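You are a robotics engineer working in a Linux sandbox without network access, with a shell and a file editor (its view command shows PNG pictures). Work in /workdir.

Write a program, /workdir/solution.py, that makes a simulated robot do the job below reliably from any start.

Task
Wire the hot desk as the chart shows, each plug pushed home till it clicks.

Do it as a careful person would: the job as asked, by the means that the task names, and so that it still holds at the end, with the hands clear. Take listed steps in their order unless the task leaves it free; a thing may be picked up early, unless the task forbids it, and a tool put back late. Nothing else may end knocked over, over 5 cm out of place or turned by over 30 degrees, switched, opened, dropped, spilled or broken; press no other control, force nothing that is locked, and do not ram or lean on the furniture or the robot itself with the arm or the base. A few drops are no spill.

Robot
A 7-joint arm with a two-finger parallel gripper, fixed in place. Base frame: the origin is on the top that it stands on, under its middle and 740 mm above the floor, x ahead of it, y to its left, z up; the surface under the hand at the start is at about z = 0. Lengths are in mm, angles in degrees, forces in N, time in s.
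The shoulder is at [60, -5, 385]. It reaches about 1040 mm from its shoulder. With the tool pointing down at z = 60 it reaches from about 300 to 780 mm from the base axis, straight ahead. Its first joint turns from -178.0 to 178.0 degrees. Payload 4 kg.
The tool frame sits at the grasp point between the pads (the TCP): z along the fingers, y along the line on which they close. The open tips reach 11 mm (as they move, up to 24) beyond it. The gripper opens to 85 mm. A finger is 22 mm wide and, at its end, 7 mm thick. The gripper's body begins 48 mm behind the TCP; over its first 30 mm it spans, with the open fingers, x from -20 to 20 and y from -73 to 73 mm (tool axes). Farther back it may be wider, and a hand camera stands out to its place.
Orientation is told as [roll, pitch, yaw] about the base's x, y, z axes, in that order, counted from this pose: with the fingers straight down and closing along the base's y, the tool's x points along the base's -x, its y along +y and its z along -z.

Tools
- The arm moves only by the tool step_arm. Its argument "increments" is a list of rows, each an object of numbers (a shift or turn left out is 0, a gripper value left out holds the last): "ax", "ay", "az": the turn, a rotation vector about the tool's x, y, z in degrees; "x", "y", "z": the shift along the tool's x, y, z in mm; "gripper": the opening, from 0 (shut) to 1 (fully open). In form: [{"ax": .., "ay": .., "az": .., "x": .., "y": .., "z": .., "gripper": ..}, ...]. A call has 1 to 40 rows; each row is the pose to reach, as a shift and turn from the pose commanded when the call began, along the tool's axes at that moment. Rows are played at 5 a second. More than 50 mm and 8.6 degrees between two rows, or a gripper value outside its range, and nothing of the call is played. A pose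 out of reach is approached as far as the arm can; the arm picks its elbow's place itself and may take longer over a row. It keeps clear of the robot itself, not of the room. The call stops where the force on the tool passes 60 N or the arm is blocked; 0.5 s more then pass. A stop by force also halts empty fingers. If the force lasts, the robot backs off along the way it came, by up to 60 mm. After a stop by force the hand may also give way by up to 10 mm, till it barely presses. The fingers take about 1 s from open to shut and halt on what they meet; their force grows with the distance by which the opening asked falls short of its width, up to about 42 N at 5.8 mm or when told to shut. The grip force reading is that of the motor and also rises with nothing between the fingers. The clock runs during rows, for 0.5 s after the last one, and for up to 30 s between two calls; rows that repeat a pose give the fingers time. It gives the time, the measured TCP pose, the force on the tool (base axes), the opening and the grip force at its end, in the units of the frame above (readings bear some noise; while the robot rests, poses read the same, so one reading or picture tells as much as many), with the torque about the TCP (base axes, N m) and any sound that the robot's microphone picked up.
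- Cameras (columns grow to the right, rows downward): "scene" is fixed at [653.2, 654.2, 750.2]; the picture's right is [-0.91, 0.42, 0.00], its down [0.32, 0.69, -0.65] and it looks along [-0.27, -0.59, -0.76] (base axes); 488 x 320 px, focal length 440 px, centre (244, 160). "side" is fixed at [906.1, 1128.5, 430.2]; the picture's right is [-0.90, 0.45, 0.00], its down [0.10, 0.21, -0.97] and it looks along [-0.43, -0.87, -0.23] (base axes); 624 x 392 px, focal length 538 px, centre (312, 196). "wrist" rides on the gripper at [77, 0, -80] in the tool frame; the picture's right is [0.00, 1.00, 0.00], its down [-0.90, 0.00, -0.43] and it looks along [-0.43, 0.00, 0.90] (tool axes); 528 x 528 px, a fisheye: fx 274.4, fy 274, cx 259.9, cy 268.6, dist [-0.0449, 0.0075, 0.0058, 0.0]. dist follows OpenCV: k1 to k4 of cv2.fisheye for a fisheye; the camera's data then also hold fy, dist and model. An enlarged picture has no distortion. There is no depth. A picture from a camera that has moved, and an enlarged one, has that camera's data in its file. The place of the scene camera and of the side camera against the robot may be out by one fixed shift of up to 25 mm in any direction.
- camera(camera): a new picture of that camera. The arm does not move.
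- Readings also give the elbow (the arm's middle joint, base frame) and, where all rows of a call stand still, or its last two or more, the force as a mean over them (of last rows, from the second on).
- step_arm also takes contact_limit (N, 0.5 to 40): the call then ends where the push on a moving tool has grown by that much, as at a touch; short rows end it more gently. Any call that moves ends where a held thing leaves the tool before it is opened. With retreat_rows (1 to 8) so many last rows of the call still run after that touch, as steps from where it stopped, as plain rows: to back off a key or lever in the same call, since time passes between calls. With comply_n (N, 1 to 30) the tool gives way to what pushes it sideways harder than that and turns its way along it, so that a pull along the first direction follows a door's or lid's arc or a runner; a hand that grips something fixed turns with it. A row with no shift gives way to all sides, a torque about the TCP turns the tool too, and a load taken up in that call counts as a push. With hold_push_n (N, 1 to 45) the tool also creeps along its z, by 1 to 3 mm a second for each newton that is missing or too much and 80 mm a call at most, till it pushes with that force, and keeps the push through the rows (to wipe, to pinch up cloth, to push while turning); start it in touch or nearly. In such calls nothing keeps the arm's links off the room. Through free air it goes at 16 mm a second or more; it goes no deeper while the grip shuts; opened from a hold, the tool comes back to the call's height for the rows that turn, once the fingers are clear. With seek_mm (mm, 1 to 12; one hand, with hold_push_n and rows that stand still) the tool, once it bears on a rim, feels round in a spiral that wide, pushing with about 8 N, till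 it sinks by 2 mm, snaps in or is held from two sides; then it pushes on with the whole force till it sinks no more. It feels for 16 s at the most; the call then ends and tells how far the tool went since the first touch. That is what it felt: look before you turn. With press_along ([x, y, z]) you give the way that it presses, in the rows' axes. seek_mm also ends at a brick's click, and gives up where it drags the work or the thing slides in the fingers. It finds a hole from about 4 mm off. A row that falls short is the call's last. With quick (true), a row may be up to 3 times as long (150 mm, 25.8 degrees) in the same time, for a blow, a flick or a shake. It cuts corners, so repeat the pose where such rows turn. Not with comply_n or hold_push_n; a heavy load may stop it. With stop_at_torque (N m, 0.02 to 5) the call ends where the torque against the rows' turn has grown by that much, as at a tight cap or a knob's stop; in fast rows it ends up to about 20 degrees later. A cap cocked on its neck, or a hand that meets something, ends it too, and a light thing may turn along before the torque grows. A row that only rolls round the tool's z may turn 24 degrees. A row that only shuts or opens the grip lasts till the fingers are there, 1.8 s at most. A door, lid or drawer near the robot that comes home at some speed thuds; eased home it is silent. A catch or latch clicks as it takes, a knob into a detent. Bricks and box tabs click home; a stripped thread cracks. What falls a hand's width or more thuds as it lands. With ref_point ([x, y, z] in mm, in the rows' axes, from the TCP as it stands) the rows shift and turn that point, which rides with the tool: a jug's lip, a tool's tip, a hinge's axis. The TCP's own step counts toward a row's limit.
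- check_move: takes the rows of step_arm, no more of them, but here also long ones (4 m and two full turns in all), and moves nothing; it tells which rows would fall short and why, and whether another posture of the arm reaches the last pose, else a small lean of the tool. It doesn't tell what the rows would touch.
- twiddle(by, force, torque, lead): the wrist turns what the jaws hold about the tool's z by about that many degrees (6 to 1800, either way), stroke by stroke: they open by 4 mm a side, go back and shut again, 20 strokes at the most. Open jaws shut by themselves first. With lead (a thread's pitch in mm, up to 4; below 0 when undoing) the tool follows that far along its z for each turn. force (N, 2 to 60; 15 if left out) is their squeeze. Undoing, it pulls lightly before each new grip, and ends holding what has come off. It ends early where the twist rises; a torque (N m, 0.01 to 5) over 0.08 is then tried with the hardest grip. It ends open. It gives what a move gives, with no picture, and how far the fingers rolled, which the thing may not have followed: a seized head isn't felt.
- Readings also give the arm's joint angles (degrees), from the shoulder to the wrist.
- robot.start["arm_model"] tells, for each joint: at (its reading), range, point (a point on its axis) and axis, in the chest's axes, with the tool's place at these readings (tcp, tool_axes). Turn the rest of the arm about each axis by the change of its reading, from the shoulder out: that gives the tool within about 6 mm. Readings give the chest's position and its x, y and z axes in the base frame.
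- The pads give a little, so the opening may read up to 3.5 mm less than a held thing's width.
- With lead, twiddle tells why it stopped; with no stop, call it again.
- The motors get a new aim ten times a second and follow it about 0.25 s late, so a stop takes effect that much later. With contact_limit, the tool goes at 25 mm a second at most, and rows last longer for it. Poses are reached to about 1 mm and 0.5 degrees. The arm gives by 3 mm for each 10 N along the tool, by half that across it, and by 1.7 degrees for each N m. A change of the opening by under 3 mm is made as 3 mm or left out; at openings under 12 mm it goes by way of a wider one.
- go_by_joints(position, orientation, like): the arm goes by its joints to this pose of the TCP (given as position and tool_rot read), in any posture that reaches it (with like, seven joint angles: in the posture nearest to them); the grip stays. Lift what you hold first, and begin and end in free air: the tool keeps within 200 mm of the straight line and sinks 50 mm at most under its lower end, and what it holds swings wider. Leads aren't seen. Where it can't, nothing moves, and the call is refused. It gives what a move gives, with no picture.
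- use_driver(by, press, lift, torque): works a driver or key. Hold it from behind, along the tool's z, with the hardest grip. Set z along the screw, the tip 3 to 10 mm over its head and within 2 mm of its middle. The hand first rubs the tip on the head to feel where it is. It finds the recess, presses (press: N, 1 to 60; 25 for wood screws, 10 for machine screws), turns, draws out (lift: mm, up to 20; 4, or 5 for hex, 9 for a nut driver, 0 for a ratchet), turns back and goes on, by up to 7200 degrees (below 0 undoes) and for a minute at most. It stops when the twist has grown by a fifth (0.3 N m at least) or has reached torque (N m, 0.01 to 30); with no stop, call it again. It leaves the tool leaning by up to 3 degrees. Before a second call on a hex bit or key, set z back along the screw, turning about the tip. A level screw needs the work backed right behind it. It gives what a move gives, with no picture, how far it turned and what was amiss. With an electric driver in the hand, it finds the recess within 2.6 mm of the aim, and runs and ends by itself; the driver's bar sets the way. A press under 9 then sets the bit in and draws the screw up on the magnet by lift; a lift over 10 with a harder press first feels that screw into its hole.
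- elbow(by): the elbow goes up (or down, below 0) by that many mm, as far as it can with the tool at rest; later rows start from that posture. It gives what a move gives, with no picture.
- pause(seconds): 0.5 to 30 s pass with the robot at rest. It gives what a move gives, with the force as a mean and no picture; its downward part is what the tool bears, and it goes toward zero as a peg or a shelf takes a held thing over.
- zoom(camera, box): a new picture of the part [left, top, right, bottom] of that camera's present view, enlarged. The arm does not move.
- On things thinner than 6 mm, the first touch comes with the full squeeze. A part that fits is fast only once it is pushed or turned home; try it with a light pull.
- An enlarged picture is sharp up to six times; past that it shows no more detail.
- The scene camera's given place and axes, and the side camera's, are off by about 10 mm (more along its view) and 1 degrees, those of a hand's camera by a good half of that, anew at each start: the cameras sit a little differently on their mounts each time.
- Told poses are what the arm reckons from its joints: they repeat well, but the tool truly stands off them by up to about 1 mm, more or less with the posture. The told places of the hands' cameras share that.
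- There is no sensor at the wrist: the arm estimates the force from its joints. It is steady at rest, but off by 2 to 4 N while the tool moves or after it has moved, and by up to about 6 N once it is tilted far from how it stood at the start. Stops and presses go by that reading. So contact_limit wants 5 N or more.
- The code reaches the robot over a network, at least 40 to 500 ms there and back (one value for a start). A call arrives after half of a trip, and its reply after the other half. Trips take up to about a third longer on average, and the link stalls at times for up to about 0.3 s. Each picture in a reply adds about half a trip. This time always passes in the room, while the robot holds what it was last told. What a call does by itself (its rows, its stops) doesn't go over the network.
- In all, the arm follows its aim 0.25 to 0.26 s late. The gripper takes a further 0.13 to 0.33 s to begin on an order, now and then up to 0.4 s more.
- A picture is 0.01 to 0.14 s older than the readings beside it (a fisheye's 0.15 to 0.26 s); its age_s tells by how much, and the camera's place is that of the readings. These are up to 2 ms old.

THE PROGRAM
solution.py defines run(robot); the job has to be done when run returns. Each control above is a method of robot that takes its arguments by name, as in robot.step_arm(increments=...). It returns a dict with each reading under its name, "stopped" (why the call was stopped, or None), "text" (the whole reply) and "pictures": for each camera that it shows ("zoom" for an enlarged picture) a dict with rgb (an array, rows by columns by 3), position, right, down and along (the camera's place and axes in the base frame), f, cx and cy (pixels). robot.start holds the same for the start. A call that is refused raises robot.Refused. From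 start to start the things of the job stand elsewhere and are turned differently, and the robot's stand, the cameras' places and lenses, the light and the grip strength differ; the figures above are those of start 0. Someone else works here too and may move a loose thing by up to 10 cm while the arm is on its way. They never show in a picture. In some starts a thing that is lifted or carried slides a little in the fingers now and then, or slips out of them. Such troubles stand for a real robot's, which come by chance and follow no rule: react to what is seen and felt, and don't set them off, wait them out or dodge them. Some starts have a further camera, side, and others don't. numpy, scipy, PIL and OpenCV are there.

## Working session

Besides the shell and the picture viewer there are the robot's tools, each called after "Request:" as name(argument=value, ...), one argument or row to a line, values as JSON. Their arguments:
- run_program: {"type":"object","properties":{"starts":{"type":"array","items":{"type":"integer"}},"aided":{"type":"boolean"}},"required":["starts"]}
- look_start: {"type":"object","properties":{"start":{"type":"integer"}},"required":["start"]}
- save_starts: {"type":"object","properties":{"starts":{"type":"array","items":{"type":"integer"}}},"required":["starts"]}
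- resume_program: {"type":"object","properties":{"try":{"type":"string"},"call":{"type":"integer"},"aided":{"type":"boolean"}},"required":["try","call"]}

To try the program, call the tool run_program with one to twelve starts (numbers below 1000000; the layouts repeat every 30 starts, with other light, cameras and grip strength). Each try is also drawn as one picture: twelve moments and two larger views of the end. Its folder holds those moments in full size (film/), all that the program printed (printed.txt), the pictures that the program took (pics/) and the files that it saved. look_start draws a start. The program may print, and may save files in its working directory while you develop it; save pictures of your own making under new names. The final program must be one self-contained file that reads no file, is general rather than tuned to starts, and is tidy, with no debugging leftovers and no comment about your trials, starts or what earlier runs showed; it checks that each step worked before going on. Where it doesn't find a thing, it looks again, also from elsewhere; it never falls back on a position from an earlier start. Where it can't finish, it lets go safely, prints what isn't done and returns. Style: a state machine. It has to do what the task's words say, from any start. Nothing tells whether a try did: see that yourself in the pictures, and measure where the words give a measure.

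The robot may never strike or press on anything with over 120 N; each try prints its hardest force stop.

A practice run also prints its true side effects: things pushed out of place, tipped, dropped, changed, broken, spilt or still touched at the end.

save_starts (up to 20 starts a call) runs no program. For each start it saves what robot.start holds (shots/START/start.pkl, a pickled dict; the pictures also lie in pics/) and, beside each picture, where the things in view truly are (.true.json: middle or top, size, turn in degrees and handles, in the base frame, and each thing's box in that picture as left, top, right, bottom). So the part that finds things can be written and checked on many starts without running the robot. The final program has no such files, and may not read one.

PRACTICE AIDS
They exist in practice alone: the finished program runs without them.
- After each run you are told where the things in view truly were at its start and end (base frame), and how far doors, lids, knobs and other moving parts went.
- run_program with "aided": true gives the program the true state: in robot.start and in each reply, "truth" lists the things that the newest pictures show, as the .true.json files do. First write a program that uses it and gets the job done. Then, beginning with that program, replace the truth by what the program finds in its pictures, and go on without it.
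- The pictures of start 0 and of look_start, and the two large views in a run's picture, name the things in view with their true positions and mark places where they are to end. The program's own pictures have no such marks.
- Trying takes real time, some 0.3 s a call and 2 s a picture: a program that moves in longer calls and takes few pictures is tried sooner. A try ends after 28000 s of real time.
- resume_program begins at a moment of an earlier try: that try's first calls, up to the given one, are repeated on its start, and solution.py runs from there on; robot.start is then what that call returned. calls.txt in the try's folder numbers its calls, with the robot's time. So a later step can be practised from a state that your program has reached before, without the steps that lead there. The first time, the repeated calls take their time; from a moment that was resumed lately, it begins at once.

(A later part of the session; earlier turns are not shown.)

View /workdir/v/c.png

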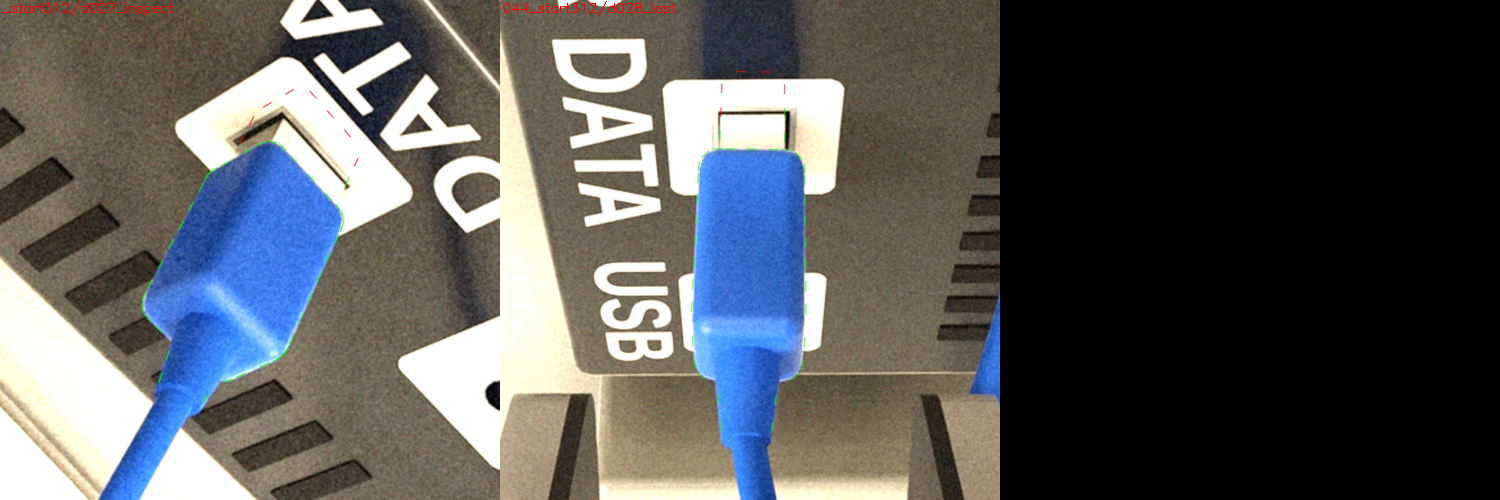

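```bash
cd /workdir && wc -l src/*.py && cat build.sh && cat src/a_geom.py src/b_arm.py
```

```text
   192 src/a_geom.py
   478 src/b_arm.py
   132 src/c_sockets.py
   314 src/d_plugs.py
    48 src/dev_collect.py
    62 src/dev_log.py
    16 src/dev_x.py
   146 src/e_plan.py
   396 src/f_desk.py
   609 src/g_job.py
  2393 total
#!/bin/bash
cd /workdir
if [ "$1" = final ]; then cat src/[a-z]_*.py | grep -v '# DEV$' > solution.py; else cat src/[a-z]_*.py src/dev_log.py $1 > solution.py; fi
python3 -m py_compile solution.py && wc -l solution.py
"""Wire the hot desk: find the sockets and the leads, then push every plug home.

Lengths are in mm and angles in degrees.  A pose is a 4 x 4 matrix in the base frame.
"""
from collections import namedtuple
from functools import lru_cache
from itertools import islice, product

import cv2
import numpy as np
from numpy.lib.stride_tricks import sliding_window_view
from scipy import ndimage
from scipy.optimize import least_squares
from scipy.spatial.transform import Rotation

# ------------------------------------------------------------------ the job

# Sizes are (length, width, thickness); the body's edges are rounded, the nose's tip chamfered.
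Kind = namedtuple("Kind", "body nose rounding chamfer")
KINDS = {
    "modular": Kind((26.0, 15.0, 13.0), (13.0, 11.7, 8.0), 2.5, 1.5),
    "usb": Kind((26.0, 16.0, 10.0), (9.0, 12.0, 4.5), 2.5, 1.0),
    "barrel": Kind((26.0, 12.0, 12.0), (10.0, 5.5, 5.5), 2.5, 2.5),
}
CORD = Kind((26.0, 5.0, 5.0), (1.0, 4.0, 4.0), 2.0, 0.5)   # a stretch of cord, taken like a plug
BOOT_LENGTH, BOOT_RADII = 10.0, (3.8, 2.6)

# The sockets stand in one row: kind, distance along the row, height over the desk.
Port = namedtuple("Port", "kind along height")
PORTS = {
    "light USB": Port("usb", 0, 24),
    "dock POWER": Port("barrel", 75, 32),
    "dock DATA": Port("modular", 120, 32),
    "dock USB": Port("usb", 165, 32),
    "panel POWER": Port("barrel", 250, 40),
    "panel DATA": Port("modular", 300, 40),
    "panel PHONE": Port("modular", 350, 40),
    "panel SPARE": Port("modular", 400, 40),
    "phone LINE": Port("modular", 502, 30),
}
HOLES = {"modular": (13.6, 9.6), "usb": (13.8, 6.3), "barrel": (7.2, 7.2)}
PLATE = (24.6, 22.6)

# The wiring chart.
CHART = {
    "blue": ("panel DATA", "dock DATA"),
    "white": ("dock USB", "light USB"),
    "yellow": ("panel PHONE", "phone LINE"),
    "black": ("panel POWER", "dock POWER"),
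}


def kind_of(colour):
    return KINDS[PORTS[CHART[colour][0]].kind]


class Setback(Exception):
    """A step did not work."""


class NoWay(Setback):
    """The arm cannot get to where it was to go."""


# ------------------------------------------------------------------ geometry

UP = np.array([0.0, 0.0, 1.0])
TOOL_DOWN = np.diag([-1.0, 1.0, -1.0])


def unit(v):
    v = np.asarray(v, float)
    return v / np.linalg.norm(v, axis=-1, keepdims=True)


def level(angle):
    """The horizontal direction at this bearing."""
    return np.array([np.cos(np.radians(angle)), np.sin(np.radians(angle)), 0.0])


def bearing(v):
    return np.degrees(np.arctan2(v[1], v[0]))


def wrap(angle):
    return (angle + 180.0) % 360.0 - 180.0


def turn(vector):
    return Rotation.from_rotvec(np.array(vector, float), degrees=True).as_matrix()


def turn_vector(matrix):
    return Rotation.from_matrix(matrix).as_rotvec(degrees=True)


def pose(place=(0, 0, 0), axes=None):
    T = np.eye(4)
    T[:3, 3] = place
    if axes is not None:
        T[:3, :3] = axes
    return T


def frame(place, x, z):
    """The pose with this x axis, and its z axis as near to z as can be."""
    x = unit(x)
    y = unit(np.cross(z, x))
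    return pose(place, np.column_stack([x, y, np.cross(x, y)]))


def inverse(T):
    return pose(-T[:3, :3].T @ T[:3, 3], T[:3, :3].T)


def place_in(T, points):
    return np.asarray(points, float) @ T[:3, :3].T + T[:3, 3]


def shifted(T, by):
    return pose(T[:3, 3] + by, T[:3, :3])


def gap(A, B):
    """Distance and angle between two poses."""
    cosine = (np.trace(A[:3, :3].T @ B[:3, :3]) - 1) / 2
    return np.linalg.norm(A[:3, 3] - B[:3, 3]), np.degrees(np.arccos(np.clip(cosine, -1, 1)))


def between(A, B, mm, degrees):
    """Evenly spaced poses from A (left out) to B."""
    distance, angle = gap(A, B)
    count = max(1, int(np.ceil(max(distance / mm, angle / degrees))))
    parts = np.arange(1, count + 1)[:, None] / count
    turns = turn(parts * turn_vector(A[:3, :3].T @ B[:3, :3]))
    places = A[:3, 3] + parts * (B[:3, 3] - A[:3, 3])
    return [pose(p, A[:3, :3] @ R) for p, R in zip(places, turns)]


def chain(keys):
    """Closely spaced poses through these."""
    return keys[:1] + [T for A, B in zip(keys, keys[1:]) for T in between(A, B, 30, 10)]


def pose_of(reply):
    axes = Rotation.from_euler("xyz", reply["tool_rot"], degrees=True).as_matrix()
    return pose(reply["position"], axes @ TOOL_DOWN)


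class View:
    """A picture with the pose of its camera (x right, y down, z along)."""

    def __init__(self, picture, correction=None):
        self.rgb = picture["rgb"]
        axes = np.column_stack([picture["right"], picture["down"], picture["along"]])
        self.told = pose(picture["position"], Rotation.from_matrix(axes).as_matrix())
        self.pose = self.told if correction is None else correction @ self.told
        self.focal = np.array([picture["f"], picture.get("fy", picture["f"])])
        self.centre = np.array([picture["cx"], picture["cy"]])
        self.fisheye = picture["dist"] if picture.get("model") == "fisheye" else None

    @property
    def eye(self):
        return self.pose[:3, 3]

    def pixels(self, points):
        p = (np.asarray(points, float) - self.eye) @ self.pose[:3, :3]
        if self.fisheye is None:
            scale = 1 / np.maximum(p[..., 2], 1e-3)
        else:
            radius = np.maximum(np.hypot(p[..., 0], p[..., 1]), 1e-9)
            t = np.arctan2(radius, p[..., 2])
            scale = t * np.polyval([*self.fisheye[::-1], 1.0], t * t) / radius
        return self.centre + self.focal * p[..., :2] * scale[..., None]

    def shows(self, points, border=2):
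        uv = self.pixels(points)
        return np.all((uv > border) & (uv < np.array(self.rgb.shape[1::-1]) - border), axis=-1)

    def colours(self, points, image=None):
        """The picture's colours at a two-dimensional array of points."""
        uv = (self.pixels(points) - 0.5).astype(np.float32)
        image = self.rgb.astype(np.float32) if image is None else image
        return cv2.remap(image, uv[..., 0], uv[..., 1], cv2.INTER_LINEAR,
                         borderMode=cv2.BORDER_REPLICATE)


def lattice(T, xs, ys):
    """Points in the x-y plane of a pose: rows follow ys, columns xs."""
    return T[:3, 3] + xs[None, :, None] * T[:3, 0] + ys[:, None, None] * T[:3, 1]


# ------------------------------------------------------------------ what must not be touched

FINGER_TIP = 24.0     # how far the nearly shut fingers reach beyond the TCP
FINGER_HALF = 11.0    # half of a finger's width
FULL_OPENING = 85.0
CORD_HEIGHT = 150.0   # the hand travels above the cords that trail over the desk
ARCH_HEIGHT = 260.0   # and above the arches that they make over the sockets


def tip_height(tools):
    return tools[..., 2, 3] + FINGER_TIP * tools[..., 2, 2]


def backed(tool, back, up):
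    return shifted(tool, up * UP - back * tool[:3, 2])


def ways_out(tool, height):
    """Poses with the finger tips at a height that lie above or behind a pose of the tool."""
    rise = max(0.0, height - tip_height(tool))
    upright = pose(tool[:3, 3], tool[:3, :3] @ turn(40 * np.cross(UP, -tool[2, :3])))
    backs = [backed(tool, share * rise, 0) for share in (0.4, 1.0, 0.0, 1.5)] + [upright]
    return [backed(T, 0, max(0.0, height - tip_height(T))) for T in backs]


def hand_balls(opening):
    """Balls (x, y, z, radius) in the tool frame that outline the hand."""
    pad = opening / 2
    finger = [(11, pad, 24), (11, pad + 7, 24), (11, pad + 7, 5), (7, pad + 14, 16),
              (7, pad + 14, 2), (11, pad + 14, -13), (13, pad + 22, -17), (13, pad + 30, -19),
              (20, 25, -48), (20, 42, -85), (14, 67, -68)]
    links = [(13, pad + 33, -25), (14, pad / 2 + 48, -45), (14, 67, -68)]
    finger += [p for a, b in zip(links, links[1:]) for p in np.linspace(a, b, 4)[:3]]
    balls = [(i * x, j * y, z, 0) for x, y, z in finger for i in (-1, 1) for j in (-1, 1)]
    camera = [(66, -90), (90, -77), (102, -102), (79, -116)]
    balls += [(x, y, z, 0) for x, z in camera for y in (-15, 15)]
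    balls += [(-54, y, z, 0) for y in (-22, 0, 22) for z in (-78, -122)]
    balls += [(68, y, -148, 16) for y in (-33, 0, 33)]
    balls += [(0, 0, z, 40) for z in (-120, -150, -185)]
    balls += [(0, 0, z, 47) for z in (-225, -265, -310)]
    return np.array(balls, float)


def body_height(tool):
    """How high the hand is over the desk, its fingers aside."""
    balls = hand_balls(30.0)
    balls = balls[balls[:, 2] < -40]
    return (place_in(tool, balls[:, :3])[:, 2] - balls[:, 3]).min()


class Room:
    """Boxes around the robot's stand, and later around what stands on the desk."""

    def __init__(self):
        self.boxes, self.row = {}, None
        base = np.eye(4)
        self.add("stand", base, (-75, 133), (-126, 214), (67, 102))
        for angle in (0, 30, 60):
            self.add(f"stand's foot {angle}", pose(axes=turn([0, 0, angle])),
                     (-88, 88), (-88, 88), (0, 67))
        self.add("arm's column", base, (8, 112), (-55, 55), (100, 430))
        self.add("stand's pole", base, (-85, -10), (122, 198), (100, 1500))

    def add(self, name, T, *spans):
        spans = np.array(spans, float)
        self.boxes[name] = (T[:3, :3], place_in(T, spans.mean(axis=1)), np.ptp(spans, axis=1) / 2)
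        self.axes, self.middles, self.halves = map(np.array, zip(*self.boxes.values()))

    def remove(self, name):
        self.boxes.pop(name, None)
        self.axes, self.middles, self.halves = map(np.array, zip(*self.boxes.values()))

    def furnish(self, row):
        """The row's frame has x along the sockets and y towards the back of the desk."""
        self.row = row
        self.add("light", row, (-24, 25), (-30, 66), (0, 25))
        for angle in (0, 45, 90, 135):
            self.add(f"light's dome {angle}", row @ pose((0, 45, 0), turn([0, 0, angle])),
                     (-18, 18), (-7.5, 7.5), (0, 70))
        self.add("dock", row, (52, 188), (-30, 54), (0, 33))
        self.add("panel", row, (217, 433), (-30, 48), (0, 41))
        self.add("panel's lid", row, (219, 431), (42, 55), (0, 64))
        self.add("top of the lid", row, (219, 431), (48, 58), (0, 86))
        self.add("phone", row, (463, 601), (-30, 120), (0, 31))
        self.add("phone's keys", row, (470, 545), (30, 120), (0, 38))
        self.add("handset", row, (545, 595), (-28, 125), (0, 68))
        for step in range(4):
            self.add(f"chart {step}", row, (-60, 620), (80 + 22 * step, 380), (0, 73 * (step + 1)))
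        self.add("low things beside", row, (-400, -108), (-240, 380), (0, 25))
        self.add("plates beside", row, (-300, -93), (-69, 120), (0, 18))
        self.add("tall things beside", row, (-600, -130), (40, 380), (0, 300))
        self.add("back wall", row, (-1000, 1200), (340, 600), (0, 2000))
        self.add("side wall", row, (890, 1200), (-1000, 600), (0, 2000))

    def cord_heights(self, poses):
        """How high cords may reach under the hand at each of the poses."""
        if self.row is None:
            return np.full(len(poses), CORD_HEIGHT)
        x, y, _ = place_in(inverse(self.row), poses[:, :3, 3]).T
        return np.where((y > -60) & (x > -60) & (x < 570), ARCH_HEIGHT, CORD_HEIGHT)

    def distance(self, points):
        """Signed distance from each point to the nearest box."""
        local = np.einsum("...bi,bij->...bj", points[..., None, :] - self.middles, self.axes)
        beyond = np.abs(local) - self.halves
        outside = np.linalg.norm(np.maximum(beyond, 0), axis=-1)
        return (outside + np.minimum(beyond.max(axis=-1), 0)).min(axis=-1)

    def blocks(self, target, eye):
        """Whether a box stands in the line of sight."""
        return self.distance(np.linspace(target + 30 * unit(eye - target), eye, 20)).min() < 0

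    def hidden(self, eye, plane, xs, ys):
        """Which points of a lattice lie in or behind a box, as seen from the eye."""
        mask = np.zeros((len(ys), len(xs)), np.uint8)
        signs = np.array(list(product((-1, 1), repeat=3)))
        eye = place_in(inverse(plane), eye)
        for axes, middle, half in self.boxes.values():
            corners = place_in(inverse(plane), middle + (signs * half) @ axes.T)
            if corners[:, 2].max() > 0:
                heights = np.clip(corners[:, 2:], 0, 0.9 * eye[2])
                shadow = eye[:2] + (corners[:, :2] - eye[:2]) * eye[2] / (eye[2] - heights)
                shadow = (shadow - [xs[0], ys[0]]) / (xs[1] - xs[0])
                cv2.fillConvexPoly(mask, cv2.convexHull(shadow.astype(np.int32)), 1)
        return mask > 0

    def hand_clearance(self, poses, opening, desk=True):
        """Least free space around the hand at each of the poses."""
        poses = np.asarray(poses)
        balls = hand_balls(opening)
        points = balls[:, :3] @ poses[..., :3, :3].swapaxes(-1, -2) + poses[..., None, :3, 3]
        free = self.distance(points)
        height = points[..., 2] + (0 if desk else 100 * (balls[:, 2] > 0))
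        return (np.minimum(free, height) - balls[:, 3]).min(axis=-1)

    def arm_clearance(self, elbows, wrists):
        balls = np.stack([0.4 * SHOULDER + 0.6 * elbows, elbows, 0.67 * elbows + 0.33 * wrists,
                          0.33 * elbows + 0.67 * wrists], axis=-2)
        return (self.distance(balls) - [52, 68, 52, 48]).min(axis=-1)


# ------------------------------------------------------------------ postures of the arm

SHOULDER = np.array([60.0, 0.0, 385.0])
UPPER_ARM, FOREARM, HAND = 420.8, 314.4, 309.5
JOINT_LOW = np.array([-150.0, 3, -170, 18, -170, -110, -170])
JOINT_HIGH = np.array([150.0, 120, 170, 141, 170, 110, 170])
SWIVELS = np.radians(np.arange(-80.0, 81.0, 5.0))
WRIST_TO_TOOL = np.diag([-1.0, -1.0, 1.0])
# Changes to the posture halfway along a move that may take the hand round an obstacle.
LIFTS = [(0, -lift, 0, -lift / 2, 0, 0, 0) for lift in (0, 15, 35)]
SWERVES = [(swing, -lift, 0, -lift / 2, 0, nod, 0)
           for swing, lift, nod in product((0, -25, 25), (0, 20), (0, -40, 40))]


def about(axis, angles):
    """Rotation matrices about the y (1) or z (2) axis; the angles are in radians."""
    i, j = (axis + 1) % 3, (axis + 2) % 3
    M = np.zeros(np.shape(angles) + (3, 3))
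    M[..., axis, axis] = 1
    M[..., i, i] = M[..., j, j] = np.cos(angles)
    M[..., j, i] = np.sin(angles)
    M[..., i, j] = -M[..., j, i]
    return M


def forward(joints):
    """Tool poses, elbows and wrists for rows of joint angles."""
    q = np.radians(joints).T
    M = about(2, q[0]) @ about(1, q[1])
    elbows = SHOULDER + UPPER_ARM * M[..., 2]
    M = M @ about(2, -q[2]) @ about(1, q[3])
    wrists = elbows + FOREARM * M[..., 2]
    M = M @ about(2, -q[4]) @ about(1, q[5]) @ about(2, -q[6]) @ WRIST_TO_TOOL
    poses = np.tile(np.eye(4), (len(joints), 1, 1))
    poses[:, :3, :3], poses[:, :3, 3] = M, wrists + HAND * M[..., 2]
    return poses, elbows, wrists


def postures(T, room):
    """Joint angles that reach a pose, with a cost for each; it is infinite if they won't do."""
    wrist = T[:3, 3] - HAND * T[:3, 2] - SHOULDER
    reach = np.linalg.norm(wrist)
    if not 200 < reach < UPPER_ARM + FOREARM:
        return np.zeros((2 * len(SWIVELS), 7)), np.full(2 * len(SWIVELS), np.inf)
    line = wrist / reach
    above = unit(UP - line * line[2])
    foot = (UPPER_ARM ** 2 + reach ** 2 - FOREARM ** 2) / (2 * reach)
    out = np.outer(np.cos(SWIVELS), above) + np.outer(np.sin(SWIVELS), np.cross(above, line))
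    elbows = foot * line + np.sqrt(UPPER_ARM ** 2 - foot ** 2) * out
    q1, q2 = np.arctan2(elbows[:, 1], elbows[:, 0]), np.arccos(elbows[:, 2] / UPPER_ARM)
    M = about(2, q1) @ about(1, q2)
    fore = np.einsum("nji,nj->ni", M, unit(wrist - elbows))
    q3, q4 = -np.arctan2(fore[:, 1], fore[:, 0]), np.arccos(fore[:, 2])
    W = (M @ about(2, -q3) @ about(1, q4)).transpose(0, 2, 1) @ T[:3, :3] @ WRIST_TO_TOOL
    q5, q7 = -np.arctan2(W[:, 1, 2], W[:, 0, 2]), -np.arctan2(W[:, 2, 1], -W[:, 2, 0])
    q6 = np.arccos(np.clip(W[:, 2, 2], -1, 1))
    q = np.degrees(np.column_stack([q1, q2, q3, q4, q5, q6, q7]))
    q = np.vstack([q, wrap(q * [1, 1, 1, 1, 1, -1, 1] + [0, 0, 0, 0, 180, 0, 180])])
    margin = np.minimum(q - JOINT_LOW, JOINT_HIGH - q)
    free = np.tile(room.arm_clearance(elbows + SHOULDER, wrist + SHOULDER), 2)
    cost = (np.clip(1 - margin / [15, 15, 15, 8, 20, 12, 20], 0, 1) ** 2).sum(axis=1)
    cost += np.clip(1 - free / 100, 0, 1) ** 2 + 0.3 * np.tile(SWIVELS, 2) ** 2
    cost[(margin.min(axis=1) < 0) | (free < 20)] = np.inf
    return q, cost


def joint_path(poses, room, start=None):
    """The cheapest continuous run of postures through the poses: (cost, joints)."""
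    limit = np.array([22, 14, 22, 16, 45, 18, 45])
    q, total = postures(poses[0], room)
    if start is not None:
        change = np.abs(q - start) / limit
        total = np.where(change.max(axis=1) < 1, total + (change ** 2).sum(axis=1), np.inf)
    stages, parents = [q], []
    for T in poses[1:]:
        if not np.isfinite(total).any():
            break
        q, cost = postures(T, room)
        change = np.abs(q[:, None] - stages[-1][None]) / limit
        steps = np.where(change.max(axis=2) < 1, (change ** 2).sum(axis=2), np.inf) + total
        parents.append(steps.argmin(axis=1))
        total = steps.min(axis=1) + cost
        stages.append(q)
    index = total.argmin()
    if not np.isfinite(total[index]):
        return np.inf, None
    cost, joints = total[index], [stages[-1][index]]
    for q, parent in zip(stages[-2::-1], parents[::-1]):
        index = parent[index]
        joints.append(q[index])
    return cost, np.array(joints[::-1])


def joint_line(a, b, step=6.0):
    return np.linspace(a, b, 2 + int(np.abs(b - a).max() / step))


# ------------------------------------------------------------------ the arm

class Arm:
    """Moves the arm, takes the hand camera's pictures and keeps the latest readings."""

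    def __init__(self, robot):
        self.robot = robot
        self.room = Room()
        self.sounds = []
        self.trail = []                # the postures that the arm has gone through
        self.note(robot.start)
        self.wide = View(robot.start["pictures"]["wrist"])
        self.mount = inverse(self.pose) @ self.wide.told
        self.mount_error = np.eye(4)   # of the camera's told pose, in the tool's frame
        self.drift = np.zeros(3)       # of the camera's told place, in the base frame

    def note(self, reply):
        self.pose = pose_of(reply)
        self.joints = np.array(reply["joint angles"], float)
        self.opening = reply["gripper_width"]
        self.force = np.array(reply.get("mean force", reply["force"]), float)
        self.stopped = reply["stopped"]
        if reply.get("heard"):
            self.sounds.append(str(reply["heard"]))
        return reply

    def heard(self, sound, since):
        return any(sound in entry for entry in self.sounds[since:])

    def play(self, poses, openings=(), **options):
        """One call of step_arm through these poses, reckoned from the measured pose."""
        rows = []
        for T in poses:
            step = inverse(self.pose) @ T
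            values = [*step[:3, 3], *turn_vector(step[:3, :3])]
            rows.append(dict(zip(("x", "y", "z", "ax", "ay", "az"), map(float, values))))
        for row, opening in zip(rows, openings):
            row["gripper"] = float(opening / FULL_OPENING)
        return self.note(self.robot.step_arm(increments=rows, **options))

    def move(self, T, mm=20.0, **options):
        """Go straight to a pose near by.  Tells whether the hand got there."""
        poses = between(self.pose, T, mm, 6.0)
        for first in range(0, len(poses), 38):
            part = poses[first:first + 38]
            self.play(part + part[-1:], **options)
            if self.stopped:
                return False
        distance, angle = gap(self.pose, T)
        return distance < 4 and angle < 2.5

    def ease_to(self, T):
        """Go to a pose with a light touch, and side-step a cord that holds the hand back."""
        start = self.pose
        if self.move(T, contact_limit=8) or not self.stopped:
            if gap(self.pose, T)[0] > 6: log('  ease short', (self.pose - T)[:3, 3], self.joints)  # DEV
            return
        log('  ease held', gap(start, self.pose), gap(start, T), self.force, self.sounds[-1:])  # DEV
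        back = (start - self.pose)[:3, 3]
        slack = shifted(self.pose, back * min(1, 12 / max(np.linalg.norm(back), 1)))
        for aside in np.array([(0, 0), (0, 20), (0, -20), (20, 0), (-20, 0)]) @ T[:3, :2].T:
            way = [shifted(slack, aside), shifted(T, aside)]
            if not aside.any() or self.room.hand_clearance(chain(way), self.opening).min() > 2:
                self.move(way[0], contact_limit=12)
                if self.move(way[1], contact_limit=8) or not self.stopped:
                    log('  ease free', aside @ T[:3, :3])  # DEV
                    return
                log('  ease held again', aside @ T[:3, :3], gap(self.pose, way[1])[0], self.force)  # DEV

    def settle(self, T):
        """Take out the small error that a move leaves."""
        for _ in range(3):
            distance, angle = gap(self.pose, T)
            if distance < 0.4 and angle < 0.3:
                return
            if not self.move(T):
                raise Setback("the hand does not reach its pose")

    def fingers(self, opening):
        self.play([self.pose] * 5, [opening] * 5)

    def grip(self):
        """Shut the fingers gently, step by step."""
        openings = [*np.arange(self.opening - 3.5, 12.4, -3.5), 0, 0, 0, 0]
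        self.play([self.pose] * len(openings), openings)

    def go(self, joints):
        """One straight move of the joints."""
        T = forward(joints[None])[0][0]
        angles = Rotation.from_matrix(T[:3, :3] @ TOOL_DOWN).as_euler("xyz", degrees=True)
        try:
            self.note(self.robot.go_by_joints(position=T[:3, 3].tolist(),
                                              orientation=angles.tolist(), like=joints.tolist()))
        except self.robot.Refused:
            self.move(T, contact_limit=25)
        if self.stopped or gap(self.pose, T)[0] > 12:
            raise Setback(f"the arm was held up on its way ({self.stopped})")

    def follow(self, joints):
        """Go through a run of postures, in as few straight joint moves as keep to it."""
        joints = np.vstack([self.joints, joints])
        here = 0
        while here < len(joints) - 1:
            there = here + 1
            while there + 1 < len(joints) and self.keeps_to(joints[here:there + 2]):
                there += 1
            self.go(joints[there])
            self.trail.append(joints[there])
            here = there

    def is_low(self):
        return tip_height(self.pose) < CORD_HEIGHT - 15

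    def retreat(self):
        """Go back the way that the arm came, until the fingers are above the cords."""
        while self.trail and self.is_low():
            self.go(self.trail.pop())

    @staticmethod
    def keeps_to(joints):
        if np.abs(joints[-1] - joints[0]).max() > 70:
            return False
        way = np.r_[0, np.cumsum(np.linalg.norm(np.diff(joints, axis=0), axis=1))]
        straight = joints[0] + np.outer(way / max(way[-1], 1e-6), joints[-1] - joints[0])
        planned, taken = forward(joints)[0], forward(straight)[0]
        probes = np.array([[0, 0, FINGER_TIP, 1], [90, 0, -90, 1], [0, 0, -HAND, 1]]).T
        sag = min(taken[0, 2, 3], taken[-1, 2, 3]) - taken[:, 2, 3].min()
        return np.linalg.norm((planned - taken) @ probes, axis=1).max() < 14 and sag < 35

    def is_free(self, joints, over_cords):
        """Whether the hand can cross the desk through these postures."""
        poses, elbows, wrists = forward(joints)
        free = self.room.hand_clearance(poses, 40.0)
        tips = tip_height(poses)
        arm_free = self.room.arm_clearance(elbows, wrists)
        ends = np.minimum(np.arange(len(joints)), np.arange(len(joints))[::-1])
        least = self.room.cord_heights(poses) if over_cords else min(*tips[[0, -1]], CORD_HEIGHT)
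        return (np.all(free > np.minimum(min(free[0], free[-1]) - 2 + 4 * ends, 30))
                and np.all(tips > least - 15) and arm_free.min() > min(arm_free[0] - 3, 15))

    def raised(self, joints, height):
        """Postures that lift the finger tips from a posture to a height, or None."""
        T = forward(joints[None])[0][0]
        if tip_height(T) > height - 5:
            return joints[None]
        for out in ways_out(T, height):
            poses = chain([T, out])
            free = self.room.hand_clearance(poses, 30.0)
            path = joint_path(poses, self.room, joints)[1]
            if path is not None and free.min() > min(free[0] - 2, 15):
                return path
        return None

    def route(self, goal, over_cords, bends):
        """Postures that take the hand to a posture, or None; the way may bend in its middle."""
        heights = (CORD_HEIGHT, ARCH_HEIGHT, 330, 420) if over_cords else (230, CORD_HEIGHT, 80, 0)
        for height in heights:
            out, back = self.raised(self.joints, height), self.raised(goal, height)
            if out is None or back is None:
                continue
            for bend in bends:
                middle = np.clip((out[-1] + back[-1]) / 2 + bend, JOINT_LOW, JOINT_HIGH)
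                across = np.vstack([joint_line(out[-1], middle), joint_line(middle, back[-1])])
                if self.is_free(across, over_cords):
                    return np.vstack([out, across, back[::-1], goal])
        return None

    def travel(self, goals):
        """Take the hand to the first of these postures that it can get to."""
        for bends, over_cords, goal in product((LIFTS, SWERVES), (True, False), goals):
            joints = self.route(goal, over_cords, bends)
            if joints is not None:
                return self.follow(joints)
        if not (len(goals) and self.trail and self.is_low()):
            raise NoWay("no free way for the arm")
        self.retreat()
        return self.travel(goals)

    def visit(self, choices, near=None):
        """Take the hand to one of many poses, in a posture close to the joint angles near.

        The poses come in lists, the best list first.
        """
        near = self.joints if near is None else near
        options = []
        for rank, poses in enumerate(choices):
            for T in poses if len(options) <= 12 else ():
                q, cost = postures(T, self.room)
                if np.isfinite(cost).any() and self.room.hand_clearance(T, 40.0) > 25:
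                    cost = cost + np.linalg.norm(q - near, axis=1) / 120 + 0.7 * rank
                    options += [(cost[i], q[i]) for i in np.argsort(cost)[:2] if cost[i] < np.inf]
        self.travel([q for _, q in sorted(options, key=lambda option: option[0])[:10]])

    def hover(self, place, near=None):
        """Take the fingers to a place high over the desk, pointing whichever way suits."""
        ways = [-UP] + [unit(k * level(a) - UP) for k in (0.8, 3) for a in range(0, 360, 60)]
        self.visit([[frame(place, np.cross(level(a), way), way)
                     for way in ways for a in range(0, 360, 45)]], near)

    def aim(self, target, outwards, distance, above_axis, headings=range(0, 360, 20), near=None):
        """Put the camera at a distance from a target, which shows so many degrees over its axis.

        The outward directions come in order of preference.  Headings are the allowed bearings
        of the picture's top.
        """
        to_tool = pose(axes=turn([-above_axis, 0, 0])) @ inverse(self.mount)
        self.visit([[frame(target + distance * out, np.cross(level(top), out), -out) @ to_tool
                     for top in headings if not self.room.blocks(target, target + distance * out)]
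                    for out in unit(outwards)], near)
        self.rest()

    def try_aim(self, *look):
        """Aim the camera if there is a way to; tells whether there was."""
        try:
            self.aim(*look)
        except NoWay:
            return False
        return True

    def rest(self):
        self.note(self.robot.pause(seconds=0.6))

    def correction(self):
        """Takes the camera's told pose to its true one, with the hand where it is now."""
        return self.pose @ self.mount_error @ inverse(shifted(self.pose, self.drift))

    def zoom(self, target, radius):
        """An enlarged picture of what lies within a radius of a target."""
        self.wide.pose = self.pose @ self.mount_error @ self.mount
        size = np.array(self.wide.rgb.shape[1::-1])
        angle = np.arctan2(radius, np.linalg.norm(target - self.wide.eye))
        half = np.clip(self.wide.focal[0] * angle, size[0] / 12, size[0] / 3)
        middle = np.clip(self.wide.pixels(target), half + 1, size - half - 1)
        reply = self.robot.zoom(camera="wrist", box=[*map(float, middle - half),
                                                     *map(float, middle + half)])
        view = View(reply["pictures"]["zoom"], self.correction())
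        view.hand = self.pose
        return view
```

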